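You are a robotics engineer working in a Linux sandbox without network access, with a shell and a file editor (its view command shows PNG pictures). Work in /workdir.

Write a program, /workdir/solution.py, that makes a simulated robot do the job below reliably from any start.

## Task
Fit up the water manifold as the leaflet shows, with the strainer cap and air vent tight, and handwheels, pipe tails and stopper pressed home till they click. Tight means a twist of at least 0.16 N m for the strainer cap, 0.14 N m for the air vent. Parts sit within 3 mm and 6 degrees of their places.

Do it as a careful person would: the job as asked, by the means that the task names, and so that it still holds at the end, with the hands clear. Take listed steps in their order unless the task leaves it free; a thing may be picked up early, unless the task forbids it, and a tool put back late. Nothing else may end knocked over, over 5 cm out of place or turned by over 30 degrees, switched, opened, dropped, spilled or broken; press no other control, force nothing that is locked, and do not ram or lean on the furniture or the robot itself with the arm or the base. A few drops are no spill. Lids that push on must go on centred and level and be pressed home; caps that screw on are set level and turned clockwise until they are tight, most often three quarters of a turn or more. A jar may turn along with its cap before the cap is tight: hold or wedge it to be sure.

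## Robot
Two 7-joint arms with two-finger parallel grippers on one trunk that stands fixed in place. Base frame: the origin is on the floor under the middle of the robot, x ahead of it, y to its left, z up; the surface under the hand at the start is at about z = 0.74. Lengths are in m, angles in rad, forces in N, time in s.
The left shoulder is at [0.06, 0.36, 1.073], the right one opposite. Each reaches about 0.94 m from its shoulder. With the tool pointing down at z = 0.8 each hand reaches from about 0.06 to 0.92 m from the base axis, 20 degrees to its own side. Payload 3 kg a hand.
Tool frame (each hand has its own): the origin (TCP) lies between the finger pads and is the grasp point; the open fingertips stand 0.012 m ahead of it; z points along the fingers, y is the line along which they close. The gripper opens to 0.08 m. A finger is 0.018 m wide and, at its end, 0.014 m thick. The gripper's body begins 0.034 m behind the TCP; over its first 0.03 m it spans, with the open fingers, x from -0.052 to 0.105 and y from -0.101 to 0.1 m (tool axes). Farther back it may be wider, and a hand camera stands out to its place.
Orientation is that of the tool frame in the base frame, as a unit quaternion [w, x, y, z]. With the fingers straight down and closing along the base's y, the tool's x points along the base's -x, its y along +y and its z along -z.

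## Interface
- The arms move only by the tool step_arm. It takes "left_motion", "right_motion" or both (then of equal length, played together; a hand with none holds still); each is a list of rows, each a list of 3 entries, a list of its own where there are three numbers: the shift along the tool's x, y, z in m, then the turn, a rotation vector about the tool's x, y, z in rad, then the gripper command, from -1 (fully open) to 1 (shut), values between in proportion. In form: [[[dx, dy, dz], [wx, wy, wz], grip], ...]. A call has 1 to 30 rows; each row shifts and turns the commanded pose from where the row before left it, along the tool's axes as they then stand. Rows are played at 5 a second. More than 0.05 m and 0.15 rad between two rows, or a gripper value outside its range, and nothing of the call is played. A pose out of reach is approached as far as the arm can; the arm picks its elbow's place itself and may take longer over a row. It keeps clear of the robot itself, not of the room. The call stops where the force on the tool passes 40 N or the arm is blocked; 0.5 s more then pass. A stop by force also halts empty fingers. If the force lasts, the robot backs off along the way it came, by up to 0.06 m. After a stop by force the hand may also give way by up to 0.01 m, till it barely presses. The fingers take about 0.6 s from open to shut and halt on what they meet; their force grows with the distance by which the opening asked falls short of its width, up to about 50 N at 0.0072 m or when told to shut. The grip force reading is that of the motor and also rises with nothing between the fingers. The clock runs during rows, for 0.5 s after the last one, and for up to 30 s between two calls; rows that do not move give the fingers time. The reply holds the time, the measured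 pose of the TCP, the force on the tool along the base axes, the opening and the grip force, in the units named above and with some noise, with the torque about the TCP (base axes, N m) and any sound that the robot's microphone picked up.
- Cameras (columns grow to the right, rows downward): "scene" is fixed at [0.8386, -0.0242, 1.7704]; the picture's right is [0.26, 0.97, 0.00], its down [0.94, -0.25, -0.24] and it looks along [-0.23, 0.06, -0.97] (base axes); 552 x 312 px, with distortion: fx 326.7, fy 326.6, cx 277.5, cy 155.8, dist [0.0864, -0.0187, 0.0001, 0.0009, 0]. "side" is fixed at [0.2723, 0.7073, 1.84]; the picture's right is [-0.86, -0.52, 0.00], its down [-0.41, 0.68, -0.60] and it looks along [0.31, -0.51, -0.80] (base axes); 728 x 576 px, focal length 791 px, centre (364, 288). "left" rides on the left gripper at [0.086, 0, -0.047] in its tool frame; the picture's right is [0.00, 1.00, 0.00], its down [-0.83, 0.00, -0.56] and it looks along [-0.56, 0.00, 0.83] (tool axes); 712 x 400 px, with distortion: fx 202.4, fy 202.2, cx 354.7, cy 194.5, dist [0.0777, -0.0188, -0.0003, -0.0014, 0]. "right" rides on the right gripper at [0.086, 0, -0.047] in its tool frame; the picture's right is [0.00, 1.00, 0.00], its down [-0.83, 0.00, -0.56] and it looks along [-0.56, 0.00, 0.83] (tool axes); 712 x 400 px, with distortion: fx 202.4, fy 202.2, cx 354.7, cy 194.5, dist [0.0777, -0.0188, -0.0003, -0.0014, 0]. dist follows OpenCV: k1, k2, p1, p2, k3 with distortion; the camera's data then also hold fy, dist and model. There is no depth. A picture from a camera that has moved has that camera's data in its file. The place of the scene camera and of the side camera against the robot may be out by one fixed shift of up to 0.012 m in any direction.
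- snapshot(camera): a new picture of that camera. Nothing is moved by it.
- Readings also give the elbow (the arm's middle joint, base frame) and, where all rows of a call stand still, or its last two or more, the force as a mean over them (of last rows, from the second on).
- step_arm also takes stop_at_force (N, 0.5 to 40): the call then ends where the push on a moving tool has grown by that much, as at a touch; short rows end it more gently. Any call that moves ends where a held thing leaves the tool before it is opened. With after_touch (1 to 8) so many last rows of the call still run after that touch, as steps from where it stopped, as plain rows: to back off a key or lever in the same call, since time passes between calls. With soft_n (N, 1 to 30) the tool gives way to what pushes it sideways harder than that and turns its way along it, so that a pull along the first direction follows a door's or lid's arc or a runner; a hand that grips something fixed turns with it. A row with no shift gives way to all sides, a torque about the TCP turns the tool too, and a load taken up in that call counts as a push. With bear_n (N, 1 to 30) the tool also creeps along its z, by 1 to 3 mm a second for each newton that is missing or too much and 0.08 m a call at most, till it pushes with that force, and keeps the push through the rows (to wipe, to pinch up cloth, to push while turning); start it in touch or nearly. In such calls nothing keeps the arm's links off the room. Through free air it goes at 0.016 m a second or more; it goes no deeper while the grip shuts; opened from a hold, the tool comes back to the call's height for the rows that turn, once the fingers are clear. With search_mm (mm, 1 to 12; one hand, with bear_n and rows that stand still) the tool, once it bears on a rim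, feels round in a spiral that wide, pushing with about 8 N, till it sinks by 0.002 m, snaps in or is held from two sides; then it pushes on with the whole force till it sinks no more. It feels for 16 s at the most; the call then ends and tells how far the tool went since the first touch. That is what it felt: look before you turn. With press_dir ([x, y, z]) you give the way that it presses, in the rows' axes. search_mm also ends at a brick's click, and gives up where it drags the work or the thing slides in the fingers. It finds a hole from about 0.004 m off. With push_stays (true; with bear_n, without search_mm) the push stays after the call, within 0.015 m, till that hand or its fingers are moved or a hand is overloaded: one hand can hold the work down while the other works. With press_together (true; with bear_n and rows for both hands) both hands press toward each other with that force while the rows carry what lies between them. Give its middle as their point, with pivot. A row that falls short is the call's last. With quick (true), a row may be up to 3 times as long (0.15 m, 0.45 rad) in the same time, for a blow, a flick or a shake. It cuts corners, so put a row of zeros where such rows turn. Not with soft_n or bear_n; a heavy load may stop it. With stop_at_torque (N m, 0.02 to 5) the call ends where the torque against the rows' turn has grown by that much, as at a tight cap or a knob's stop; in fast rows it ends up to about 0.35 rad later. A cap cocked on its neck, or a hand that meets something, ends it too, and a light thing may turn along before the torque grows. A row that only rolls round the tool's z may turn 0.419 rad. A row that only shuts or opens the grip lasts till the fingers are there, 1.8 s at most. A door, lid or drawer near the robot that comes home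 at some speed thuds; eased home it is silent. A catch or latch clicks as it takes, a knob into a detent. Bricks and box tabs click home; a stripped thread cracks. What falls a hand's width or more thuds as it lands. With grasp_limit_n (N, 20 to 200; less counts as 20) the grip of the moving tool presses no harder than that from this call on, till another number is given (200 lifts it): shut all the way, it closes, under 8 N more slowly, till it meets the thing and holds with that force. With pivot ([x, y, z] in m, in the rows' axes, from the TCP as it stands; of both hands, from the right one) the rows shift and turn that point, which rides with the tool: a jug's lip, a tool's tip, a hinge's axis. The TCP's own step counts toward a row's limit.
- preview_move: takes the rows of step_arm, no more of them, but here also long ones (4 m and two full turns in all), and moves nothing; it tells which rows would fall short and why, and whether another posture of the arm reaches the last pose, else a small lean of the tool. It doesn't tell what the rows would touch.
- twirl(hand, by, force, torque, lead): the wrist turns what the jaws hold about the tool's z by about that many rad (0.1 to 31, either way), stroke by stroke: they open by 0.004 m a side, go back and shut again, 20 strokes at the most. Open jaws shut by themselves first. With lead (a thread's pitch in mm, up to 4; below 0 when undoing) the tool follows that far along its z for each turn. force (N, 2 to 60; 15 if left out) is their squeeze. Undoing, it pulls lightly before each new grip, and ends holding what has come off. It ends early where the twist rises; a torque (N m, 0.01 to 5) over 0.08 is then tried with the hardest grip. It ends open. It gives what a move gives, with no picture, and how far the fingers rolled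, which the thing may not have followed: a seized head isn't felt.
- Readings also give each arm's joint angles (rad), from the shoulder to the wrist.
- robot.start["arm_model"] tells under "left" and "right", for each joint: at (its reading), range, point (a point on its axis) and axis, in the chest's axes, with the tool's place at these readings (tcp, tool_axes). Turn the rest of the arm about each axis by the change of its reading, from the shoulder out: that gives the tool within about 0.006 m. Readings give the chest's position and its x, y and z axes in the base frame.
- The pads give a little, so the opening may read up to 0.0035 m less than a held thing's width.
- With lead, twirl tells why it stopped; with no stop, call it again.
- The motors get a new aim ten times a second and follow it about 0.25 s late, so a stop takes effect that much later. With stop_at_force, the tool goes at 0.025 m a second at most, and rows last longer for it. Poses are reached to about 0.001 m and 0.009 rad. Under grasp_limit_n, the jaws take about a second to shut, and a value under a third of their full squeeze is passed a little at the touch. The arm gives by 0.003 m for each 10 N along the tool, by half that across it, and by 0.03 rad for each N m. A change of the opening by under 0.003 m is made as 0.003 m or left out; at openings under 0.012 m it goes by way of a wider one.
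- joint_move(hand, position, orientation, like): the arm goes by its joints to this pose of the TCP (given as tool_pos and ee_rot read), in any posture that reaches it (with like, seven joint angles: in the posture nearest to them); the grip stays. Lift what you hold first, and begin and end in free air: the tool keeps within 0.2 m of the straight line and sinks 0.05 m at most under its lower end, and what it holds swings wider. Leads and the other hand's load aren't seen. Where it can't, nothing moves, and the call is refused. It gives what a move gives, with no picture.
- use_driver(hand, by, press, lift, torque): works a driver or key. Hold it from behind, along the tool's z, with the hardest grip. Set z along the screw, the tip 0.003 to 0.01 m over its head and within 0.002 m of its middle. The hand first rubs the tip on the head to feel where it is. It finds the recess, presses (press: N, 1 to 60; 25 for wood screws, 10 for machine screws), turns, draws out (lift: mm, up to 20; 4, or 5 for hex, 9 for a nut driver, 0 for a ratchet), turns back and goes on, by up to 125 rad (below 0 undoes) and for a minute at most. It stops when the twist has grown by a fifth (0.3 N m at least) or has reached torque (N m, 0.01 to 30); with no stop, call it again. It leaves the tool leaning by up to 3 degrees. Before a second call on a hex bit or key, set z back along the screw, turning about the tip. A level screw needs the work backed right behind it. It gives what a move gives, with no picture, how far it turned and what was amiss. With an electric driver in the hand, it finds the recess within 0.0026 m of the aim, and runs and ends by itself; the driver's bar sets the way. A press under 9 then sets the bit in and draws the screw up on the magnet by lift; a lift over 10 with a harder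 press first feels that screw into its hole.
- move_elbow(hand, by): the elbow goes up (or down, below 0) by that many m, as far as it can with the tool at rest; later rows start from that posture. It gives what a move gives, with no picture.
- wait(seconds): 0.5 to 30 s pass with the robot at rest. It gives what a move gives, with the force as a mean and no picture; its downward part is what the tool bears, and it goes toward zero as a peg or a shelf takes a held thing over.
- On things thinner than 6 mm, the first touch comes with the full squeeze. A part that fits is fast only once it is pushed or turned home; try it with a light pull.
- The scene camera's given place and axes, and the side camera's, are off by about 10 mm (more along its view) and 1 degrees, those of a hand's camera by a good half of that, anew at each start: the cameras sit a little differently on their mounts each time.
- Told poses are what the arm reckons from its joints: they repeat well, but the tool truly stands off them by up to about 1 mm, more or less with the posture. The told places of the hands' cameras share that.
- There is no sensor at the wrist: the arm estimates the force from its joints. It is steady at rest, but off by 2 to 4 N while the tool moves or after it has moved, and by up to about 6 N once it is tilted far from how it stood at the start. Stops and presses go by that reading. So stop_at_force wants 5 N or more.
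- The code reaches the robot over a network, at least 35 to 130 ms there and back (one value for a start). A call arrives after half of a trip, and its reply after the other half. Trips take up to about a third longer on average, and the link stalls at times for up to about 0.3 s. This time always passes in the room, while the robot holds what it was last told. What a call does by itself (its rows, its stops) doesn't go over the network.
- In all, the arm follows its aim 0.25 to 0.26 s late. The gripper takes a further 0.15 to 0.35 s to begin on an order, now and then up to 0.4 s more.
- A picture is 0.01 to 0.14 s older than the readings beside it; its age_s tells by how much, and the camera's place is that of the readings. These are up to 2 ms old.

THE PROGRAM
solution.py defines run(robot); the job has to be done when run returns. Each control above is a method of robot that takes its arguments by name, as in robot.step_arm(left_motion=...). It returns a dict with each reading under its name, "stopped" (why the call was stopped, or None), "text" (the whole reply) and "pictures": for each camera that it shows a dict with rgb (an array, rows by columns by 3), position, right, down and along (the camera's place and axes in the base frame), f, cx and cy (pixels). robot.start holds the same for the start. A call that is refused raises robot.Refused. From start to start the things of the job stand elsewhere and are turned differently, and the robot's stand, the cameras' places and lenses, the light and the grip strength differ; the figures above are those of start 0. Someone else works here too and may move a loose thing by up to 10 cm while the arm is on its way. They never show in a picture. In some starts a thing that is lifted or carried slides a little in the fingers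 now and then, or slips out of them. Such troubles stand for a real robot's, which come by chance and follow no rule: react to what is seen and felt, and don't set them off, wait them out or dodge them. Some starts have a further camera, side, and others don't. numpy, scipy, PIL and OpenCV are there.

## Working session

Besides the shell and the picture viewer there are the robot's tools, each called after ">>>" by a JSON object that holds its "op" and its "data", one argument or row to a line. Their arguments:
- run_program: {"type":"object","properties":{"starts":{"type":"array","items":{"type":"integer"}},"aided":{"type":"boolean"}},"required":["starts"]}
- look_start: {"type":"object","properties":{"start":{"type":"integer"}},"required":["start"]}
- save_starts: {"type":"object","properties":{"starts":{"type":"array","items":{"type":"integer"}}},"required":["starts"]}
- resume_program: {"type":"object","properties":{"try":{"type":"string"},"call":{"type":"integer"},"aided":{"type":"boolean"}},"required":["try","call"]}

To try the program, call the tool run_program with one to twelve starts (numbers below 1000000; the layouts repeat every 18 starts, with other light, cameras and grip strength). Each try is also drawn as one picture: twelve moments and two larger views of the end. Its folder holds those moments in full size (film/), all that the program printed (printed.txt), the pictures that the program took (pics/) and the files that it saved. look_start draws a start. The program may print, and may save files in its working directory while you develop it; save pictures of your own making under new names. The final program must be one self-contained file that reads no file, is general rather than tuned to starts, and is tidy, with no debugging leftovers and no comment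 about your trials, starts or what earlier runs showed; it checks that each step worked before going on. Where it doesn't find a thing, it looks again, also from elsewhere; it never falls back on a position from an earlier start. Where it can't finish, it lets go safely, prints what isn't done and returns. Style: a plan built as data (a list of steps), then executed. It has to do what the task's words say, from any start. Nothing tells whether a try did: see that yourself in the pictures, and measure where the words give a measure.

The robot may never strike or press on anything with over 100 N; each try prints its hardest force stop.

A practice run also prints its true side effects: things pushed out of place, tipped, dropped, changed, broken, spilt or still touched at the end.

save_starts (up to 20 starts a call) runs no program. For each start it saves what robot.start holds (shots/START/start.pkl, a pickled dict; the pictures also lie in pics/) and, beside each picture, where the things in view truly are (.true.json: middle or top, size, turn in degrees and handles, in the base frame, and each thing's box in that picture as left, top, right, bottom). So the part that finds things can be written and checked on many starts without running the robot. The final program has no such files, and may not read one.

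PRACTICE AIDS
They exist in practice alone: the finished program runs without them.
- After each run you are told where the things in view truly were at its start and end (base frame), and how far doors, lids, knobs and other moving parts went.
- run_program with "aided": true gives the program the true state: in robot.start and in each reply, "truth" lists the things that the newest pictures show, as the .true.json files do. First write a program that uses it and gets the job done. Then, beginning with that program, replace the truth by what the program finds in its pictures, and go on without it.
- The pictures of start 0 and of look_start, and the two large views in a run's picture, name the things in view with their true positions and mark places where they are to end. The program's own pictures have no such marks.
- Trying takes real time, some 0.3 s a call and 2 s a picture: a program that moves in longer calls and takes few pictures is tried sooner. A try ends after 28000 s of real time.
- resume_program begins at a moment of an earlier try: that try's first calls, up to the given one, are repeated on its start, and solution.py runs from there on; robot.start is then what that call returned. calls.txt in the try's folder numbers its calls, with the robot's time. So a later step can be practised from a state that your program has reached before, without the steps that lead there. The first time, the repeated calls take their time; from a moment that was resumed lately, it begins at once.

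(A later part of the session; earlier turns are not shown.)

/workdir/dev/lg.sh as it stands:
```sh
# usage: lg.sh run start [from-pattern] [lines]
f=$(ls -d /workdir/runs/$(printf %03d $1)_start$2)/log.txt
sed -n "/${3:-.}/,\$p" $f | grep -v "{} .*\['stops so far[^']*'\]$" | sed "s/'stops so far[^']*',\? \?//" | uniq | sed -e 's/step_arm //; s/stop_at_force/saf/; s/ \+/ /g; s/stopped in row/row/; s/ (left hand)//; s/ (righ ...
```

>>> {"op": "run_program", "data": {
  "starts": [197,215,233,158,176,144,133,137,142,134,136,130]
}}

```text
start 197: the program ran to its end; ended at 1225 s after 434 calls; force stops 3, the hardest at 43 N; side effects: none; picture: runs/037_start197/film.png
truly, at the start (base frame, m): water manifold middle [0.693, 0.018, 0.776], turned 172.0 degrees; strainer middle [0.82, 0.415, 0.776], turned -90.0 degrees; strainer cap middle [0.82, 0.345, 0.763], turned -90.0 degrees; air vent middle [0.559, 0.277, 0.754], turned -129.0 degrees; handwheel middle [0.943, 0.292, 0.753], turned 149.0 degrees; pipe tail middle [0.714, -0.383, 0.798], turned -90.0 degrees; handwheel middle [0.824, 0.285, 0.761], turned -58.0 degrees; pipe tail middle [0.634, -0.254, 0.798], turned -90.0 degrees; handwheel middle [0.878, 0.507, 0.753], turned -165.0 degrees; pipe tail middle [0.714, -0.253, 0.798], turned -90.0 degrees; handwheel middle [0.692, 0.316, 0.761], turned 102.0 degrees; blanking stopper middle [0.774, -0.294, 0.759], turned 57.0 degrees; pipe board middle [0.714, -0.313, 0.752], turned -90.0 degrees; valve parts board middle [0.755, 0.35, 0.744], turned -90.0 degrees; leaflet middle [0.988, 0.0, 0.873], turned -89.0 degrees
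truly, at the end (base frame, m): water manifold middle [0.674, 0.01, 0.776], turned 175.0 degrees; strainer middle [0.789, -0.035, 0.792], turned -58.0 degrees; strainer cap middle [0.79, -0.036, 0.812], turned -100.0 degrees; air vent middle [0.546, -0.014, 0.822], turned 118.0 degrees; handwheel middle [0.738, -0.031, 0.816], turned 57.0 degrees; pipe tail middle [0.744, 0.039, 0.834], turned -88.0 degrees; handwheel middle [0.69, -0.027, 0.816], turned -61.0 degrees; pipe tail middle [0.697, 0.043, 0.834], turned -103.0 degrees; handwheel middle [0.643, -0.022, 0.816], turned -16.0 degrees; pipe tail middle [0.649, 0.047, 0.834], turned -91.0 degrees; handwheel middle [0.595, -0.018, 0.816], turned -120.0 degrees; blanking stopper middle [0.601, 0.052, 0.805], turned -33.0 degrees; orange work t-shirt middle [0.712, -0.568, 0.784], its own corners (two of the hem, then the upper outer ends) [[0.72, -0.662, 0.743], [0.694, -0.558, 0.742], [0.841, -0.649, 0.752], [0.653, -0.637, 0.741]], the middle of its top edge [0.744, -0.458, 0.745], 12% lying open; pipe board middle [0.714, -0.313, 0.752], turned -90.0 degrees
Setback: the green handwheel is no longer between the fingers; trying again.
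The manifold is fitted up.

start 215: the program ran to its end; ended at 1352 s after 454 calls; force stops 1, the hardest at 42 N; side effects: none; picture: runs/037_start215/film.png
truly, at the start (base frame, m): water manifold middle [0.693, 0.017, 0.776], turned 172.0 degrees; strainer middle [0.82, 0.415, 0.776], turned -90.0 degrees; strainer cap middle [0.82, 0.345, 0.763], turned -90.0 degrees; air vent middle [0.559, 0.277, 0.754], turned -129.0 degrees; handwheel middle [0.943, 0.292, 0.753], turned 149.0 degrees; pipe tail middle [0.714, -0.384, 0.798], turned -90.0 degrees; handwheel middle [0.824, 0.285, 0.761], turned -58.0 degrees; pipe tail middle [0.634, -0.254, 0.798], turned -90.0 degrees; handwheel middle [0.879, 0.506, 0.753], turned -165.0 degrees; pipe tail middle [0.714, -0.254, 0.798], turned -90.0 degrees; handwheel middle [0.692, 0.316, 0.761], turned 102.0 degrees; blanking stopper middle [0.773, -0.294, 0.759], turned 57.0 degrees; pipe board middle [0.714, -0.314, 0.752], turned -90.0 degrees; valve parts board middle [0.755, 0.35, 0.744], turned -90.0 degrees
truly, at the end (base frame, m): water manifold middle [0.671, 0.007, 0.776], turned 175.0 degrees; strainer middle [0.787, -0.038, 0.792], turned -161.0 degrees; strainer cap middle [0.787, -0.039, 0.812], turned -5.0 degrees; air vent middle [0.543, -0.017, 0.822], turned 50.0 degrees; handwheel middle [0.976, 0.22, 0.755], turned -43.0 degrees; pipe tail middle [0.714, -0.384, 0.798], turned -90.0 degrees; handwheel middle [0.687, -0.03, 0.816], turned -90.0 degrees; pipe tail middle [0.634, -0.254, 0.798], turned -90.0 degrees; handwheel middle [0.64, -0.026, 0.816], turned -6.0 degrees; pipe tail middle [0.714, -0.254, 0.798], turned -90.0 degrees; handwheel middle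 [0.592, -0.021, 0.816], turned -120.0 degrees; blanking stopper middle [0.773, -0.294, 0.759], turned 57.0 degrees; orange work t-shirt middle [0.712, -0.569, 0.784], its own corners (two of the hem, then the upper outer ends) [[0.72, -0.662, 0.743], [0.694, -0.558, 0.742], [0.841, -0.649, 0.752], [0.653, -0.637, 0.741]], the middle of its top edge [0.744, -0.458, 0.745], 12% lying open; pipe board middle [0.714, -0.314, 0.752], turned -90.0 degrees
Setback: the green handwheel is no longer between the fingers; trying again.
Setback: the blue handwheel is no longer between the fingers; trying again.
Setback: the fingers cannot get at the blue handwheel; trying again.
Setback: the fingers cannot get at the blue handwheel; trying again.
Setback: the fingers cannot get at the blue handwheel; trying again.
Setback: the fingers cannot get at the blue handwheel; trying again.
Stopping: the fingers cannot get at the blue handwheel.
Not fitted: stopper, blue handwheel, blue pipe tail, green pipe tail, yellow pipe tail.

start 233: the program ran to its end; ended at 1119 s after 382 calls; force stops 1, the hardest at 44 N; side effects: none; picture: runs/037_start233/film.png
truly, at the start (base frame, m): water manifold middle [0.693, 0.017, 0.776], turned 172.0 degrees; strainer middle [0.82, 0.415, 0.776], turned -90.0 degrees; strainer cap middle [0.82, 0.345, 0.763], turned -90.0 degrees; air vent middle [0.559, 0.277, 0.754], turned -129.0 degrees; handwheel middle [0.943, 0.292, 0.753], turned 149.0 degrees; pipe tail middle [0.714, -0.384, 0.798], turned -90.0 degrees; handwheel middle [0.824, 0.285, 0.761], turned -58.0 degrees; pipe tail middle [0.634, -0.254, 0.798], turned -90.0 degrees; handwheel middle [0.879, 0.506, 0.753], turned -165.0 degrees; pipe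 tail middle [0.714, -0.254, 0.798], turned -90.0 degrees; handwheel middle [0.692, 0.316, 0.761], turned 102.0 degrees; blanking stopper middle [0.773, -0.294, 0.759], turned 57.0 degrees; pipe board middle [0.714, -0.314, 0.752], turned -90.0 degrees; valve parts board middle [0.755, 0.35, 0.744], turned -90.0 degrees; orange work t-shirt middle [0.712, -0.569, 0.784], its own corners (two of the hem, then the upper outer ends) [[0.72, -0.662, 0.743], [0.694, -0.558, 0.742], [0.841, -0.649, 0.752], [0.653, -0.637, 0.741]], the middle of its top edge [0.744, -0.458, 0.745], 12% lying open; leaflet middle [0.988, -0.001, 0.873], turned -89.0 degrees
truly, at the end (base frame, m): water manifold middle [0.673, 0.008, 0.776], turned 175.0 degrees; strainer middle [0.789, -0.035, 0.792], turned -159.0 degrees; strainer cap middle [0.79, -0.036, 0.812], turned -82.0 degrees; air vent middle [0.546, -0.016, 0.822], turned 106.0 degrees; handwheel middle [0.738, -0.032, 0.816], turned 77.0 degrees; pipe tail middle [0.743, 0.038, 0.834], turned -33.0 degrees; handwheel middle [0.69, -0.028, 0.816], turned -60.0 degrees; pipe tail middle [0.696, 0.042, 0.834], turned -92.0 degrees; handwheel middle [0.642, -0.024, 0.816], turned 24.0 degrees; pipe tail middle [0.648, 0.046, 0.834], turned -91.0 degrees; handwheel middle [0.594, -0.02, 0.816], turned 100.0 degrees; blanking stopper middle [0.6, 0.049, 0.805], turned -124.0 degrees; orange work t-shirt middle [0.712, -0.569, 0.784], its own corners (two of the hem, then the upper outer ends) [[0.72, -0.662, 0.743], [0.694, -0.558, 0.742], [0.841, -0.649, 0.752], [0.653, -0.637, 0.741]], the middle of its top edge [0.744, -0.458, 0.745], 12% lying open; pipe board middle [0.717, -0.314, 0.752], turned -90.0 degrees
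The manifold is fitted up.

start 158: the program ran to its end; ended at 993 s after 357 calls; force stops 2, the hardest at 43 N; side effects: none; picture: runs/037_start158/film.png
truly, at the start (base frame, m): water manifold middle [0.628, -0.146, 0.776], turned -7.0 degrees; strainer middle [0.66, 0.216, 0.776], turned 170.0 degrees; strainer cap middle [0.709, 0.161, 0.763], turned -93.0 degrees; air vent middle [0.72, 0.352, 0.754], turned -44.0 degrees; handwheel middle [0.814, 0.035, 0.753], turned -26.0 degrees; pipe tail middle [0.664, -0.515, 0.798], turned -94.0 degrees; handwheel middle [0.66, 0.269, 0.761], turned 11.0 degrees; pipe tail middle [0.594, -0.379, 0.798], turned -94.0 degrees; handwheel middle [0.888, 0.123, 0.753], turned 171.0 degrees; pipe tail middle [0.674, -0.385, 0.798], turned -94.0 degrees; handwheel middle [0.765, 0.198, 0.761], turned 18.0 degrees; blanking stopper middle [0.714, -0.389, 0.759], turned -62.0 degrees; pipe board middle [0.669, -0.445, 0.752], turned -94.0 degrees; valve parts board middle [0.705, 0.2, 0.744], turned -90.0 degrees
truly, at the end (base frame, m): water manifold middle [0.625, -0.143, 0.776], turned -8.0 degrees; strainer middle [0.512, -0.09, 0.792], turned 167.0 degrees; strainer cap middle [0.512, -0.091, 0.812], turned -96.0 degrees; air vent middle [0.754, -0.126, 0.822], turned 65.0 degrees; handwheel middle [0.563, -0.098, 0.816], turned 133.0 degrees; pipe tail middle [0.553, -0.167, 0.834], turned -95.0 degrees; handwheel middle [0.611, -0.105, 0.816], turned 9.0 degrees; pipe tail middle [0.601, -0.174, 0.834], turned -98.0 degrees; handwheel middle [0.658, -0.112, 0.816], turned 140.0 degrees; pipe tail middle [0.648, -0.181, 0.834], turned -96.0 degrees; handwheel middle [0.706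, -0.119, 0.816], turned 146.0 degrees; blanking stopper middle [0.696, -0.188, 0.805], turned -72.0 degrees; pipe board middle [0.669, -0.445, 0.752], turned -94.0 degrees; orange work t-shirt middle [0.662, -0.719, 0.784], its own corners (two of the hem, then the upper outer ends) [[0.67, -0.812, 0.743], [0.644, -0.708, 0.742], [0.791, -0.799, 0.752], [0.603, -0.787, 0.741]], the middle of its top edge [0.694, -0.608, 0.745], 12% lying open
The manifold is fitted up.

start 176: the program ran to its end; ended at 1323 s after 494 calls; force stops 1, the hardest at 44 N; side effects: none; picture: runs/037_start176/film.png
truly, at the start (base frame, m): water manifold middle [0.628, -0.146, 0.776], turned -7.0 degrees; strainer middle [0.66, 0.216, 0.776], turned 170.0 degrees; strainer cap middle [0.709, 0.161, 0.763], turned -93.0 degrees; air vent middle [0.72, 0.352, 0.754], turned -44.0 degrees; handwheel middle [0.814, 0.035, 0.753], turned -26.0 degrees; pipe tail middle [0.664, -0.515, 0.798], turned -94.0 degrees; handwheel middle [0.66, 0.269, 0.761], turned 11.0 degrees; pipe tail middle [0.594, -0.379, 0.798], turned -94.0 degrees; handwheel middle [0.888, 0.123, 0.753], turned 171.0 degrees; pipe tail middle [0.674, -0.385, 0.798], turned -94.0 degrees; handwheel middle [0.765, 0.198, 0.761], turned 18.0 degrees; blanking stopper middle [0.714, -0.389, 0.759], turned -62.0 degrees; valve parts board middle [0.705, 0.2, 0.744], turned -90.0 degrees; pipe board middle [0.67, -0.445, 0.752], turned -94.0 degrees
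truly, at the end (base frame, m): water manifold middle [0.628, -0.146, 0.776], turned -8.0 degrees; strainer middle [0.513, -0.095, 0.792], turned 168.0 degrees; strainer cap middle [0.513, -0.096, 0.812], turned -97.0 degrees; air vent middle [0.756, -0.128, 0.822], turned 94.0 degrees; handwheel middle [0.565, -0.103, 0.816], turned 132.0 degrees; pipe tail middle [0.556, -0.172, 0.834], turned -97.0 degrees; handwheel middle [0.613, -0.109, 0.816], turned 9.0 degrees; pipe tail middle [0.603, -0.178, 0.834], turned -100.0 degrees; handwheel middle [0.66, -0.115, 0.816], turned 164.0 degrees; pipe tail middle [0.651, -0.185, 0.834], turned -96.0 degrees; handwheel middle [0.708, -0.122, 0.816], turned 138.0 degrees; blanking stopper middle [0.698, -0.191, 0.805], turned -92.0 degrees; pipe board middle [0.67, -0.445, 0.752], turned -94.0 degrees; orange work t-shirt middle [0.662, -0.718, 0.784], its own corners (two of the hem, then the upper outer ends) [[0.67, -0.812, 0.743], [0.644, -0.708, 0.742], [0.791, -0.799, 0.752], [0.603, -0.787, 0.741]], the middle of its top edge [0.694, -0.608, 0.745], 12% lying open
Setback: the black handwheel is no longer between the fingers; trying again.
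Setback: the yellow handwheel is no longer between the fingers; trying again.
The manifold is fitted up.

start 144: the program ran to its end; ended at 1118 s after 404 calls; force stops 2, the hardest at 42 N; side effects: none; picture: runs/037_start144/film.png
truly, at the start (base frame, m): water manifold middle [0.77, -0.012, 0.776], turned 98.0 degrees; strainer middle [0.808, 0.264, 0.776], turned -117.0 degrees; strainer cap middle [0.731, 0.248, 0.763], turned -21.0 degrees; air vent middle [0.64, 0.331, 0.762], turned -91.0 degrees; handwheel middle [0.858, 0.231, 0.761], turned -133.0 degrees; pipe tail middle [0.755, -0.39, 0.798], turned -90.0 degrees; handwheel middle [0.723, 0.344, 0.761], turned 88.0 degrees; pipe tail middle [0.675, -0.26, 0.798], turned -90.0 degrees; handwheel middle [0.653, 0.381, 0.761], turned -148.0 degrees; pipe tail middle [0.755, -0.26, 0.798], turned -90.0 degrees; handwheel middle [0.823, 0.32, 0.761], turned -47.0 degrees; blanking stopper middle [0.693, -0.358, 0.758], turned 12.0 degrees; pipe board middle [0.755, -0.32, 0.752], turned -90.0 degrees; valve parts board middle [0.755, 0.315, 0.744], turned -96.0 degrees
truly, at the end (base frame, m): water manifold middle [0.771, -0.012, 0.776], turned 98.0 degrees; strainer middle [0.752, -0.136, 0.792], turned 171.0 degrees; strainer cap middle [0.752, -0.136, 0.812], turned -27.0 degrees; air vent middle [0.719, 0.107, 0.822], turned 92.0 degrees; handwheel middle [0.745, -0.085, 0.816], turned -155.0 degrees; pipe tail middle [0.814, -0.075, 0.834], turned -112.0 degrees; handwheel middle [0.739, -0.037, 0.816], turned 96.0 degrees; pipe tail middle [0.808, -0.028, 0.834], turned -110.0 degrees; handwheel middle [0.732, 0.011, 0.816], turned -149.0 degrees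; pipe tail middle [0.801, 0.02, 0.834], turned -113.0 degrees; handwheel middle [0.726, 0.058, 0.816], turned -49.0 degrees; blanking stopper middle [0.795, 0.068, 0.805], turned 70.0 degrees; orange work t-shirt middle [0.712, -0.619, 0.784], its own corners (two of the hem, then the upper outer ends) [[0.72, -0.712, 0.743], [0.694, -0.608, 0.742], [0.841, -0.699, 0.752], [0.653, -0.687, 0.741]], the middle of its top edge [0.744, -0.508, 0.745], 12% lying open
Setback: the stopper is no longer between the fingers; trying again.
The manifold is fitted up.

start 133: the program ran to its end; ended at 922 s after 337 calls; force stops 3, the hardest at 43 N; side effects: none; picture: runs/037_start133/film.png
truly, at the start (base frame, m): water manifold middle [0.691, -0.09, 0.776], turned -22.0 degrees; strainer middle [0.773, 0.275, 0.776], turned -157.0 degrees; strainer cap middle [0.785, 0.204, 0.763], turned 97.0 degrees; air vent middle [0.846, 0.25, 0.762], turned 130.0 degrees; handwheel middle [0.663, 0.089, 0.761], turned -9.0 degrees; pipe tail middle [0.738, -0.473, 0.798], turned -91.0 degrees; handwheel middle [0.69, 0.272, 0.761], turned -87.0 degrees; pipe tail middle [0.66, -0.342, 0.798], turned -91.0 degrees; handwheel middle [0.624, 0.236, 0.761], turned 55.0 degrees; pipe tail middle [0.74, -0.343, 0.798], turned -91.0 degrees; handwheel middle [0.695, 0.203, 0.761], turned -81.0 degrees; blanking stopper middle [0.715, -0.389, 0.758], turned 72.0 degrees; valve parts board middle [0.739, 0.216, 0.744], turned -81.0 degrees; pipe board middle [0.739, -0.403, 0.752], turned -91.0 degrees
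truly, at the end (base frame, m): water manifold middle [0.68, -0.095, 0.776], turned -25.0 degrees; strainer middle [0.587, -0.012, 0.792], turned -162.0 degrees; strainer cap middle [0.586, -0.012, 0.812], turned 92.0 degrees; air vent middle [0.807, -0.117, 0.822], turned 91.0 degrees; handwheel middle [0.633, -0.034, 0.816], turned 9.0 degrees; pipe tail middle [0.603, -0.098, 0.834], turned -93.0 degrees; handwheel middle [0.676, -0.055, 0.816], turned -89.0 degrees; pipe tail middle [0.646, -0.118, 0.834], turned -72.0 degrees; handwheel middle [0.72, -0.076, 0.816], turned 124.0 degrees; pipe tail middle [0.69, -0.139, 0.834], turned -91.0 degrees; handwheel middle [0.763, -0.096, 0.816], turned -33.0 degrees; blanking stopper middle [0.733, -0.159, 0.805], turned -72.0 degrees; orange work t-shirt middle [0.712, -0.669, 0.784], its own corners (two of the hem, then the upper outer ends) [[0.72, -0.762, 0.743], [0.694, -0.658, 0.742], [0.841, -0.749, 0.752], [0.653, -0.737, 0.741]], the middle of its top edge [0.744, -0.558, 0.745], 12% lying open; pipe board middle [0.739, -0.403, 0.752], turned -91.0 degrees
The manifold is fitted up.

start 137: the program ran to its end; ended at 1162 s after 449 calls; force stops 6, the hardest at 47 N; side effects: none; picture: runs/037_start137/film.png
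truly, at the start (base frame, m): water manifold middle [0.711, -0.053, 0.776], turned -91.0 degrees; strainer middle [0.77, 0.315, 0.776], turned -90.0 degrees; strainer cap middle [0.77, 0.245, 0.763], turned -90.0 degrees; air vent middle [0.869, 0.144, 0.754], turned 121.0 degrees; handwheel middle [0.61, 0.193, 0.761], turned -99.0 degrees; pipe tail middle [0.68, -0.484, 0.798], turned -96.0 degrees; handwheel middle [0.695, 0.31, 0.761], turned -90.0 degrees; pipe tail middle [0.614, -0.346, 0.798], turned -96.0 degrees; handwheel middle [0.668, 0.396, 0.753], turned -58.0 degrees; pipe tail middle [0.694, -0.355, 0.798], turned -96.0 degrees; handwheel middle [0.711, 0.233, 0.761], turned -167.0 degrees; blanking stopper middle [0.655, -0.413, 0.759], turned -85.0 degrees; valve parts board middle [0.705, 0.25, 0.744], turned -90.0 degrees; pipe board middle [0.687, -0.414, 0.752], turned -96.0 degrees
truly, at the end (base frame, m): water manifold middle [0.71, -0.053, 0.776], turned -91.0 degrees; strainer middle [0.746, 0.066, 0.792], turned -92.0 degrees; strainer cap middle [0.746, 0.066, 0.812], turned -89.0 degrees; air vent middle [0.744, -0.179, 0.822], turned -17.0 degrees; handwheel middle [0.746, 0.014, 0.816], turned -41.0 degrees; pipe tail middle [0.676, 0.015, 0.834], turned -98.0 degrees; handwheel middle [0.745, -0.034, 0.816], turned -62.0 degrees; pipe tail middle [0.675, -0.033, 0.834], turned -138.0 degrees; handwheel middle [0.745, -0.082, 0.816], turned -30.0 degrees; pipe tail middle [0.675, -0.081, 0.834], turned -121.0 degrees; handwheel middle [0.744, -0.13, 0.816], turned -128.0 degrees; blanking stopper middle [0.674, -0.129, 0.805], turned -109.0 degrees; orange work t-shirt middle [0.663, -0.669, 0.783], its own corners (two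 of the hem, then the upper outer ends) [[0.67, -0.762, 0.743], [0.644, -0.658, 0.742], [0.791, -0.749, 0.752], [0.603, -0.737, 0.741]], the middle of its top edge [0.707, -0.575, 0.744], 12% lying open; pipe board middle [0.719, -0.455, 0.752], turned -95.0 degrees
Setback: the fingers shut at 0 mm on the yellow handwheel; trying again.
Setback: the yellow pipe tail did not click; trying again.
The manifold is fitted up.

start 142: the program ran to its end; ended at 1044 s after 382 calls; force stops 3, the hardest at 43 N; side effects: none; picture: runs/037_start142/film.png
truly, at the start (base frame, m): water manifold middle [0.744, 0.002, 0.776], turned 93.0 degrees; strainer middle [0.745, 0.361, 0.776], turned 141.0 degrees; strainer cap middle [0.663, 0.236, 0.763], turned -63.0 degrees; air vent middle [0.714, 0.534, 0.754], turned 86.0 degrees; handwheel middle [0.592, 0.129, 0.753], turned 125.0 degrees; pipe tail middle [0.705, -0.39, 0.798], turned -90.0 degrees; handwheel middle [0.77, 0.281, 0.761], turned 21.0 degrees; pipe tail middle [0.625, -0.26, 0.798], turned -90.0 degrees; handwheel middle [0.882, 0.292, 0.753], turned 10.0 degrees; pipe tail middle [0.705, -0.26, 0.798], turned -90.0 degrees; handwheel middle [0.65, 0.306, 0.761], turned -73.0 degrees; blanking stopper middle [0.656, -0.329, 0.759], turned 52.0 degrees; valve parts board middle [0.705, 0.3, 0.744], turned -90.0 degrees; pipe board middle [0.705, -0.32, 0.752], turned -90.0 degrees; leaflet middle [0.965, -0.011, 0.873], turned -91.0 degrees
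truly, at the end (base frame, m): water manifold middle [0.744, 0.003, 0.776], turned 93.0 degrees; strainer middle [0.714, -0.119, 0.792], turned 49.0 degrees; strainer cap middle [0.714, -0.119, 0.812], turned -150.0 degrees; air vent middle [0.703, 0.126, 0.822], turned 61.0 degrees; handwheel middle [0.712, -0.067, 0.816], turned -178.0 degrees; pipe tail middle [0.782, -0.064, 0.834], turned -92.0 degrees; handwheel middle [0.71, -0.019, 0.816], turned -31.0 degrees; pipe tail middle [0.78, -0.016, 0.834], turned -171.0 degrees; handwheel middle [0.708, 0.029, 0.816], turned 23.0 degrees; pipe tail middle [0.778, 0.032, 0.834], turned -100.0 degrees; handwheel middle [0.705, 0.077, 0.816], turned -124.0 degrees; blanking stopper middle [0.775, 0.08, 0.805], turned -92.0 degrees; orange work t-shirt middle [0.662, -0.618, 0.784], its own corners (two of the hem, then the upper outer ends) [[0.67, -0.712, 0.743], [0.644, -0.608, 0.742], [0.791, -0.699, 0.752], [0.603, -0.687, 0.741]], the middle of its top edge [0.694, -0.508, 0.745], 12% lying open; pipe board middle [0.705, -0.32, 0.752], turned -90.0 degrees; valve parts board middle [0.705, 0.3, 0.744], turned -90.0 degrees
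The manifold is fitted up.

start 134: the program ran to its end; ended at 1287 s after 473 calls; force stops 2, the hardest at 42 N; side effects: none; picture: runs/037_start134/film.png
truly, at the start (base frame, m): water manifold middle [0.639, -0.152, 0.776], turned -83.0 degrees; strainer middle [0.707, 0.205, 0.776], turned 14.0 degrees; strainer cap middle [0.586, 0.208, 0.763], turned 87.0 degrees; air vent middle [0.606, 0.29, 0.756], turned 127.0 degrees; handwheel middle [0.755, 0.21, 0.761], turned 76.0 degrees; pipe tail middle [0.619, -0.585, 0.798], turned -99.0 degrees; handwheel middle [0.664, 0.192, 0.761], turned -4.0 degrees; pipe tail middle [0.56, -0.444, 0.798], turned -99.0 degrees; handwheel middle [0.74, 0.104, 0.761], turned 67.0 degrees; pipe tail middle [0.639, -0.456, 0.798], turned -99.0 degrees; handwheel middle [0.613, 0.112, 0.761], turned -113.0 degrees; blanking stopper middle [0.669, -0.486, 0.758], turned 179.0 degrees; valve parts board middle [0.655, 0.15, 0.744], turned -90.0 degrees; pipe board middle [0.63, -0.516, 0.752], turned -99.0 degrees
truly, at the end (base frame, m): water manifold middle [0.638, -0.151, 0.776], turned -83.0 degrees; strainer middle [0.659, -0.028, 0.792], turned 10.0 degrees; strainer cap middle [0.659, -0.028, 0.812], turned 84.0 degrees; air vent middle [0.688, -0.271, 0.822], turned 102.0 degrees; handwheel middle [0.665, -0.08, 0.816], turned 25.0 degrees; pipe tail middle [0.596, -0.088, 0.834], turned -103.0 degrees; handwheel middle [0.671, -0.127, 0.816], turned 11.0 degrees; pipe tail middle [0.601, -0.136, 0.834], turned -103.0 degrees; handwheel middle [0.676, -0.175, 0.816], turned 87.0 degrees; pipe tail middle [0.607, -0.183, 0.834], turned -119.0 degrees; handwheel middle [0.682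, -0.223, 0.816], turned -125.0 degrees; blanking stopper middle [0.613, -0.231, 0.805], turned -81.0 degrees; pipe board middle [0.63, -0.515, 0.752], turned -99.0 degrees; orange work t-shirt middle [0.612, -0.769, 0.784], its own corners (two of the hem, then the upper outer ends) [[0.62, -0.862, 0.743], [0.594, -0.758, 0.742], [0.741, -0.849, 0.752], [0.553, -0.837, 0.741]], the middle of its top edge [0.644, -0.658, 0.745], 12% lying open
Setback: the stopper is no longer between the fingers; trying again.
Setback: the stopper is no longer between the fingers; trying again.
The manifold is fitted up.

start 136: the program ran to its end; ended at 1026 s after 374 calls; force stops 0; side effects: none; picture: runs/037_start136/film.png
truly, at the start (base frame, m): water manifold middle [0.683, -0.064, 0.776], turned -89.0 degrees; strainer middle [0.769, 0.301, 0.776], turned 36.0 degrees; strainer cap middle [0.77, 0.211, 0.763], turned -114.0 degrees; air vent middle [0.749, 0.137, 0.762], turned 31.0 degrees; handwheel middle [0.604, 0.161, 0.761], turned -147.0 degrees; pipe tail middle [0.702, -0.442, 0.798], turned -87.0 degrees; handwheel middle [0.696, 0.258, 0.761], turned 1.0 degrees; pipe tail middle [0.614, -0.317, 0.798], turned -87.0 degrees; handwheel middle [0.719, 0.427, 0.753], turned 36.0 degrees; pipe tail middle [0.694, -0.312, 0.798], turned -87.0 degrees; handwheel middle [0.639, 0.27, 0.761], turned -14.0 degrees; blanking stopper middle [0.745, -0.435, 0.759], turned 71.0 degrees; valve parts board middle [0.705, 0.25, 0.744], turned -90.0 degrees; pipe board middle [0.698, -0.372, 0.752], turned -87.0 degrees; orange work t-shirt middle [0.662, -0.669, 0.784], its own corners (two of the hem, then the upper outer ends) [[0.67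, -0.762, 0.743], [0.644, -0.658, 0.742], [0.791, -0.749, 0.752], [0.603, -0.737, 0.741]], the middle of its top edge [0.694, -0.558, 0.745], 12% lying open
truly, at the end (base frame, m): water manifold middle [0.682, -0.063, 0.776], turned -89.0 degrees; strainer middle [0.716, 0.058, 0.792], turned 34.0 degrees; strainer cap middle [0.715, 0.058, 0.812], turned -106.0 degrees; air vent middle [0.719, -0.187, 0.822], turned 110.0 degrees; handwheel middle [0.716, 0.006, 0.816], turned -60.0 degrees; pipe tail middle [0.646, 0.005, 0.834], turned -81.0 degrees; handwheel middle [0.717, -0.042, 0.816], turned -50.0 degrees; pipe tail middle [0.647, -0.043, 0.834], turned -121.0 degrees; handwheel middle [0.717, -0.09, 0.816], turned 65.0 degrees; pipe tail middle [0.647, -0.091, 0.834], turned -125.0 degrees; handwheel middle [0.718, -0.138, 0.816], turned 34.0 degrees; blanking stopper middle [0.648, -0.139, 0.805], turned 111.0 degrees; orange work t-shirt middle [0.662, -0.669, 0.784], its own corners (two of the hem, then the upper outer ends) [[0.67, -0.762, 0.743], [0.644, -0.658, 0.742], [0.791, -0.749, 0.752], [0.603, -0.737, 0.741]], the middle of its top edge [0.694, -0.558, 0.745], 12% lying open; pipe board middle [0.698, -0.372, 0.752], turned -87.0 degrees
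Setback: the stopper is no longer between the fingers; trying again.
The manifold is fitted up.

start 130: the program ran to its end; ended at 1072 s after 383 calls; force stops 3, the hardest at 44 N; side effects: none; picture: runs/037_start130/film.png
truly, at the start (base frame, m): water manifold middle [0.594, -0.153, 0.776], turned -168.0 degrees; strainer middle [0.681, 0.091, 0.776], turned -57.0 degrees; strainer cap middle [0.591, 0.213, 0.763], turned 112.0 degrees; air vent middle [0.598, 0.298, 0.754], turned -103.0 degrees; handwheel middle [0.417, 0.03, 0.753], turned 117.0 degrees; pipe tail middle [0.635, -0.548, 0.798], turned -96.0 degrees; handwheel middle [0.646, 0.209, 0.761], turned -86.0 degrees; pipe tail middle [0.569, -0.411, 0.798], turned -96.0 degrees; handwheel middle [0.627, 0.033, 0.761], turned 45.0 degrees; pipe tail middle [0.649, -0.419, 0.798], turned -96.0 degrees; handwheel middle [0.6, 0.108, 0.761], turned 118.0 degrees; blanking stopper middle [0.611, -0.498, 0.759], turned -18.0 degrees; pipe board middle [0.643, -0.479, 0.752], turned -96.0 degrees; leaflet middle [0.921, -0.187, 0.873], turned -90.0 degrees; valve parts board middle [0.659, 0.15, 0.744], turned -86.0 degrees
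truly, at the end (base frame, m): water manifold middle [0.594, -0.153, 0.776], turned -169.0 degrees; strainer middle [0.719, -0.163, 0.792], turned -59.0 degrees; strainer cap middle [0.719, -0.164, 0.812], turned 113.0 degrees; air vent middle [0.479, -0.212, 0.822], turned 178.0 degrees; handwheel middle [0.668, -0.174, 0.816], turned 97.0 degrees; pipe tail middle [0.654, -0.105, 0.834], turned -99.0 degrees; handwheel middle [0.621, -0.183, 0.816], turned 12.0 degrees; pipe tail middle [0.607, -0.115, 0.834], turned -102.0 degrees; handwheel middle [0.574, -0.193, 0.816], turned 43.0 degrees; pipe tail middle [0.56, -0.124, 0.834], turned -98.0 degrees; handwheel middle [0.527, -0.202, 0.816], turned 116.0 degrees; blanking stopper middle [0.513, -0.134, 0.805], turned -115.0 degrees; pipe board middle [0.643, -0.479, 0.752], turned -96.0 degrees; orange work t-shirt middle [0.612, -0.769, 0.784], its own corners (two of the hem, then the upper outer ends) [[0.62, -0.862, 0.743], [0.594, -0.758, 0.742], [0.741, -0.849, 0.752], [0.553, -0.837, 0.741]], the middle of its top edge [0.644, -0.658, 0.745], 12% lying open
Setback: the fingers shut at 0 mm on the air vent; trying again.
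The manifold is fitted up.
```

```bash
cd /workdir; W=200 bash dev/lg.sh 37 137 "= blue pipe tail" 110 | grep -v "depth ->" | cut -c1-190
```

```text
[262|742] fit ==================== blue pipe tail
[267|755] confirm -> w58 True [ 678.07 -484. 747.9 ] 
[267|755] take right blue pipe tail [ 678.1 -484. 827.9] yaw -0 tilt 0.0 cost 0.8 w 15/31
[270|762] . right {'saf': 9} [ 679. -484.3 828.4] F [0.5, 0.0, 2.3] o 0.031 []
[274|770] check_hold -> w59 ok hold [-1.26 0.76 81.37] z[ 0.02 -0. -1. ] 
[274|770] mm -> w59 0.70 [709.21 -53.79] yaw -90.66
[275|773] . right {'saf': 6} [676.6 14.3 893.1] F [0.2, 0.6, 0.3] o 0.015 []
[276|774] . right {'saf': 6} [675.5 13.8 888.3] F [0.0, 1.9, 0.4] o 0.015 []
[277|776] . right {'saf': 6} [676.3 14.9 865.7] F [-0.1, 0.9, 1.5] o 0.015 ['row 9 FORCE']
[278|779] . right {'saf': 25} [676.3 15.1 864.3] F [-2.1, 0.2, 0.8] o 0.015 ['heard: snap', 'row 10 FORCE']
[282|783] mm -> w60 0.70 [709.31 -54.12] yaw -90.67
[282|783] see_in_seat -> w60 rise -0.6 
[282|783] fit ==================== green pipe tail
[285|790] confirm -> w61 True [ 612.79 -346.53 747.89] 
[285|790] take right green pipe tail [ 612.8 -346.5 827.9] yaw -0 tilt 0.0 cost 1.2 w 15/31
[288|798] . right {'saf': 9} [ 613.2 -345.7 827.8] F [0.7, -0.2, 1.0] o 0.031 []
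[292|805] check_hold -> w62 ok hold [-1.6 0.59 81.13] z[ 0.02 -0. -1. ] 
[292|805] mm -> w62 0.77 [709.39 -54.1 ] yaw -90.71
[293|808] . right {'saf': 6} [674.2 -33.5 892.5] F [-0.3, 1.6, 1.3] o 0.015 []
[294|809] . right {'saf': 6} [675.4 -33.3 888. ] F [0.2, 0.4, 2.3] o 0.015 []
[295|812] . right {'saf': 6} [675.2 -33.1 865.1] F [0.5, 1.5, 0.1] o 0.015 ['row 10 FORCE']
[296|814] . right {'saf': 25} [675.8 -32.3 865.2] F [0.4, 2.2, 2.9] o 0.015 ['row 9 FORCE']
[297|817] . right {'saf': 38} [676.3 -32. 863.6] F [-4.7, -0.4, 4.4] o 0.015 ['heard: snap', 'row 14: the force on the tool passed its limit at 42 N (the readings are from after the stop); t
[301|822] mm -> w63 0.78 [709.36 -54.11] yaw -90.72
[301|822] see_in_seat -> w63 rise -1.6 
[301|822] fit ==================== stopper
[306|834] confirm -> w65 True [ 647.48 -433.78 757.98] z[0.39 0.92 0.02] 
[306|834] take right stopper [ 652.3 -423.8 763.5] yaw 32 tilt 10.0 cost 5.4 w 15/48
[309|850] . right {'saf': 9} [ 652.9 -423.6 763.7] F [0.4, 1.4, 0.8] o 0.048 []
[311|853] put_down right for right
[313|859] check_hold -> w66 ok hold [ 9.6 -0.4 7.27] z[-0.98 0.04 -0.19] 
[314|862] . right {'saf': 5} [ 751.9 -452.9 760.9] F [0.4, 0.7, 0.6] o 0.0136 ['row 13 FORCE']
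[316|865] put_down -> [ 750.7 -453.2 820.4] yaw 60 tilt 2.9
[321|871] confirm -> w68 True [ 747.97 -457.93 754.26] z[0.51 0.84 0.17] 
[321|871] take right stopper [ 751.9 -451.5 763.5] yaw 59 tilt 9.7 cost 2.3 w 15/31
[324|882] . right {'saf': 9} [ 752.6 -450.8 764. ] F [-0.1, 0.9, 1.0] o 0.0306 []
[326|885] hand_over right
[326|885] handing -> [529.9 0.7 892. ] yaw 90 tilt 45.1 take [ 0. 0. 37.] yaw 90 tilt 0.0
[331|898] . left {'saf': 10} [528.3 26. 907. ] F [0.4, 0.3, -2.5] o 0.0378 []
[336|908] put_down left for right
[338|915] check_hold -> w69 ok hold [ 0. 0. 37.] z[ 0. 0. -1.] 
[339|919] . left {'saf': 5} [562.6 -36. 776. ] F [1.2, -0.1, -1.3] o 0.0209 ['row 13 FORCE']
[341|922] put_down -> [564. -35.9 836.1] yaw 0 tilt 0.1
[346|940] confirm -> w70 True [562.31 -35.85 739.96] 
[346|940] take right stopper [562.3 -35.9 777. ] yaw -0 tilt 0.0 cost 1.6 w 22/38
[349|956] . right {'saf': 9} [562.8 -35.8 777. ] F [0.2, 0.7, 0.9] o 0.0381 []
[353|962] check_hold -> w71 ok hold [-0.23 -0. 36.79] z[ 0.01 0. -1. ] 
[353|962] mm -> w71 0.70 [709.49 -53.46] yaw -90.57
[354|965] . right {'saf': 6} [ 674.1 -128.1 848.5] F [-0.4, -0.4, 0.8] o 0.0209 []
[355|966] . right {'saf': 6} [ 674.1 -128.5 843.6] F [-0.1, -0.2, 0.1] o 0.0209 []
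[356|968] . right {'saf': 6} [ 673.9 -128.2 839.3] F [1.0, 0.1, 0.6] o 0.0209 ['row 4 FORCE']
[357|971] . right {'bear_n': 8, 'search_mm': 3} [ 673.1 -129. 822.3] F [0.9, 1.0, 3.5] o 0.0209 ['the right tool went since the first touch: [-0.0011, -0.0006, -0.0172]', 'row 2: it sank and
[358|972] . right {'saf': 6} [ 673.2 -129. 822.3] F [0.6, 1.2, 2.4] o 0.0209 ['row 3 FORCE']
[359|974] . right {'saf': 25} [ 673.2 -128.4 821.1] F [-0.6, -0.2, 0.6] o 0.0209 ['heard: snap', 'row 7 FORCE']
[363|978] mm -> w72 0.71 [709.44 -53.65] yaw -90.54
[363|978] see_in_seat -> w72 rise 0.4 
[363|978] fit ==================== yellow pipe tail
[366|984] confirm -> w73 False [ 727.95 -397.89 748. ] 
[369|988] confirm -> w74 True [ 727.93 -398.06 747.98] 
[369|988] take right yellow pipe tail [ 727.9 -398.1 828. ] yaw -30 tilt 0.0 cost 0.7 w 15/31
[372|998] . right {'saf': 9} [ 728.6 -396.9 827.2] F [-0.5, 1.3, 1.0] o 0.031 []
[376|1005] check_hold -> w75 SLID hold [ 5.43 -0.31 78.37] z[-0.07 0. -1. ] 
[376|1005] mm -> w75 0.83 [709.57 -53.74] yaw -90.69
[378|1007] check_hold -> w76 ok hold [ 5.8 -0.27 78. ] z[-0.07 0. -1. ] 
[378|1007] mm -> w76 0.78 [709.23 -53.91] yaw -90.58
[379|1010] . right {'saf': 6} [674.6 -80.5 890. ] F [1.5, 0.8, 0.7] o 0.0141 []
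[380|1011] . right {'saf': 6} [675.7 -80.8 884.3] F [0.3, 0.1, 1.0] o 0.0141 []
[381|1013] . right {'saf': 6} [675.2 -80.3 869.7] F [0.4, 1.1, 0.8] o 0.0141 ['row 8 FORCE']
[382|1016] . right {'saf': 25} [675.3 -80. 869.7] F [-0.5, -0.3, 4.6] o 0.0141 ['row 8 FORCE']
[383|1019] . right {'saf': 38} [675.8 -79.2 865.9] F [-3.5, -1.0, 4.4] o 0.0143 ['row 13: the force on the tool passed its limit at 42 N (the readings are from after the stop); the commanded
[384|1020] . right {'saf': 40} [675.4 -78.7 865.2] F [-6.5, -1.3, 5.9] o 0.0145 ['row 6: the force on the tool passed its limit at 47 N (the readings are from after the stop); the commanded 
[385|1025] . right {'saf': 8} [675.7 -78.5 872.1] F [-2.6, -2.1, -1.8] o 0.0145 []
Setback: the yellow pipe tail did not click; trying again.
[386|1026] put_down right for right
[388|1032] check_hold -> w77 ok hold [ 3.85 0.12 77.76] z[-0.06 0. -1. ] 
[389|1036] . right {'saf': 5} [516.9 109.3 815.2] F [1.2, 0.3, 0.7] o 0.0143 ['row 14 FORCE']
[391|1038] put_down -> [516.4 108.4 875.1] yaw -20 tilt 4.1
[393|1040] survey 
[429|1111] survey -> manifold [709.87 -53.71 740. ] yellow pipe tail [516.0, 109.0, 790.0]
[429|1111] fit ==================== yellow pipe tail
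[432|1128] confirm -> w92 True [514.72 109.06 739.87] 
[432|1128] take right yellow pipe tail [514.7 109.1 819.9] yaw -20 tilt 0.0 cost 0.7 w 15/31
[435|1138] . right {'saf': 9} [515. 110.1 819.9] F [1.5, -0.5, 0.7] o 0.0315 []
[439|1144] check_hold -> w93 ok hold [-0.87 0.58 80.26] z[ 0.01 -0. -1. ] 
[439|1144] mm -> w93 0.81 [709.47 -53.8 ] yaw -90.65
[440|1147] . right {'saf': 6} [673.5 -80.3 892.5] F [0.8, 1.2, 1.3] o 0.0147 []
[441|1148] . right {'saf': 6} [673.8 -80.1 886.3] F [-0.6, 1.5, 1.3] o 0.0147 []
[442|1150] . right {'saf': 6} [674.9 -81.2 865.1] F [1.3, 0.0, 0.2] o 0.0147 ['row 10 FORCE']
[443|1153] . right {'saf': 25} [674.5 -80.6 863.9] F [-0.6, -0.4, 0.3] o 0.0147 ['heard: snap', 'row 8 FORCE']
[447|1157] mm -> w94 0.76 [709.44 -53.81] yaw -90.57
[447|1157] see_in_seat -> w94 rise 0.6 
The manifold is fitted up.
```

```bash
cd /workdir; W=200 bash dev/lg.sh 37 215 "= blue handwheel" 14; for s in 197 233; do W=200 bash dev/lg.sh 37 $s "= blue handwheel" 8; done; grep -n "def insert" -A72 src/g_job.py | cut -d- -f2- | cut -c1-170
```

```text
[261|797] fit ==================== blue handwheel
[265|815] confirm -> w58 True [941.81 291.32 739.93] 
[265|815] take left blue handwheel [940.1 291.6 768.4] yaw 170 tilt 36.0 cost 8.2 w 32/48
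[268|831] . left {'saf': 9} [940.2 292.4 768.1] F [1.3, -0.7, 3.9] o 0.0475 []
[270|834] put_down left for right
[271|839] . left {} [932. 288.5 829.6] F [2.5, -1.1, 2.5] o 0.0 ['row 4: the held thing left the tool; the commanded pose is now the measured one']
Setback: the blue handwheel is no longer between the fingers; trying again.
[273|842] survey 
[308|913] survey -> manifold [670.14 7.56 740. ] stopper [773.0, -293.0, 759.0]; blue handwheel [977.0, 220.0, 754.0]; blue pipe tail [713.0, -383.0, 798.0]; green pipe tail [634.0, -253.0, 798.0]; ye
[308|913] fit ==================== blue handwheel
Setback: the fingers cannot get at the blue handwheel; trying again.
[308|913] survey 
[344|1013] survey -> manifold [670.02 7.55 740. ] stopper [773.0, -293.0, 759.0]; blue handwheel [977.0, 220.0, 754.0]; blue pipe tail [713.0, -383.0, 798.0]; green pipe tail [633.0, -253.0, 798.0]; y
[344|1013] fit ==================== blue handwheel
[266|796] fit ==================== blue handwheel
[270|818] confirm -> w61 True [941.58 290.98 739.9 ] 
[270|818] take left blue handwheel [938.1 291.6 767.8] yaw 170 tilt 36.0 cost 8.5 w 32/48
[273|836] . left {'saf': 9} [939.4 291.6 767.8] F [3.3, 1.3, 0.1] o 0.0477 []
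[275|839] put_down left for right
[278|852] check_hold -> w62 ok hold [-13.65 0. 24.87] z[ 0.59 -0. -0.81] 
[279|856] . left {'saf': 5} [578.8 171.1 768. ] F [-0.4, 0.2, -1.1] o 0.0306 ['row 13 FORCE']
[281|859] put_down -> [577. 170.7 828.2] yaw 80 tilt 36.1
[223|716] fit ==================== blue handwheel
[226|729] confirm -> w47 True [943.59 291.43 739.92] 
[226|729] take left blue handwheel [941.8 291.8 768.3] yaw 170 tilt 38.0 cost 8.5 w 32/48
[229|744] . left {'saf': 9} [941.2 291.2 768.7] F [0.1, -1.3, 0.1] o 0.0476 []
[231|747] put_down left for right
[234|763] check_hold -> w48 ok hold [-16.17 -0. 24.05] z[ 0.61 0. -0.79] 
[235|767] . left {'saf': 5} [611.4 169.6 768.2] F [-0.1, -0.5, 0.7] o 0.0306 ['row 12 FORCE']
[237|769] put_down -> [611.9 169.3 828.3] yaw 100 tilt 37.7
571:    def insert(self, arm, step):
        """Lowers the held part into its seat, feeling for it if it lands on the rim; returns the grip there."""
        part, measured = arm.held, False
        for _ in range(6):
            grip = self.planner.placing(arm, part, arm.hold, arm.width, self.planner.seat(step).shifted(2 * MM * UP))
            if not grip:
                raise Trouble(f"the hand has no room to fit the {part.name}")
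            self.travel(arm, grip.tool.shifted(UP * (step.home + SLIDE + 0.012)))
            view = arm.look()
            self.check_hold(arm, view)
            measured = not measured and not self.measure_manifold(arm, view)
            if measured:
                continue
            tool = self.aligned(arm, standing(self.scene.manifold @ step.mouth))
            if angle_between(tool, arm.pose) > 0.06 or np.linalg.norm((tool.place - arm.pose.place)[:2]) > 0.008:
                continue
            for height in (7 * MM, 2 * MM, -step.home - 7 * MM):
                if arm.line(tool.shifted(height * UP), stride=0.003, stop_at_force=6):
                    break
            if self.depth(arm, step) < min(step.entered / 2, step.entered - 1.5 * MM):
                arm.rest(bear_n=8, search_mm=3, press_dir=arm.downward)
                if step.entered > 0.01:
                    arm.shift(-UP * max(MM, step.home + 7 * MM - self.depth(arm, step)), stride=0.003, stop_at_force=6)
            if 0.65 * step.entered < self.depth(arm, step) < step.home + 4 * MM:
                return grip
            arm.shift(UP * (max(0.0, self.depth(arm, step)) + 0.016))
        raise Trouble(f"the {part.name} did not find its seat")

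    def regrip(self, step):
        """Takes hold of a part that was left in its seat; returns the grip."""
        part = self.parts[step.part]
        grip = self.planner.fitting_grip(replace(part, pose=self.planner.seat(step)), step)
        if grip:
            self.alone(grip.arm)
            grip.arm.open(0.08)
            self.travel(grip.arm, grip.tool.shifted(0.05 * UP))
            grip = self.see_in_seat(grip.arm, step) is not None and self.planner.fitting_grip(part, step)
        if not grip:
            raise Trouble(f"the {part.name} is nowhere to be seen")
        self.alone(grip.arm)
        self.take(grip, part)
        return grip

    def press_home(self, arm, step):
        """Presses harder and harder till the part clicks; if it never does, a light pull tells whether it is fast already."""
        for force, stride in (25, 0.002), (38, 0.002), (40, 0.005):
            aim = arm.pose.shifted(-UP * (0.028 + max(0.0, step.home - self.depth(arm, step))))
            if not arm.line(aim, stride, stop_at_force=force):
                arm.shift(arm.pose.place - aim.place)
            if self.rig.clicked:
                return
        if not arm.shift(8 * MM * UP, stride=0.0005, stop_at_force=8):
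            if arm.held.unsure:
                arm.hold = arm.held.upended(arm.hold)
            raise Trouble(f"the {arm.held.name} did not click")
        arm.shift(-2 * MM * UP)

    def screw_tight(self, arm, step):
        """Catches the thread, then turns on, with the fingertips over the spindles, till the twist is well above what counts as tight."""
        part, stopped = arm.held, None
        lift = OVER_SPINDLES + step.home - self.depth(arm, step) - arm.pose.place[2]
        part.pose, arm.held = arm.pose @ arm.hold, None
        if lift > 0:
            arm.twirl(2, 2 * step.twist)
            arm.shift(lift * UP)
        for _ in range(3):
            stopped = stopped or arm.twirl(31, 2 * step.twist)
        if "torque" not in (stopped or ""):
            raise Trouble(f"the {part.name} did not come tight: {stopped}")

    def draw_near(self, step):
        """Slides the manifold a little toward an arm if neither can reach a screwed seat from straight above."""
        seat = self.scene.manifold @ step.mouth
```

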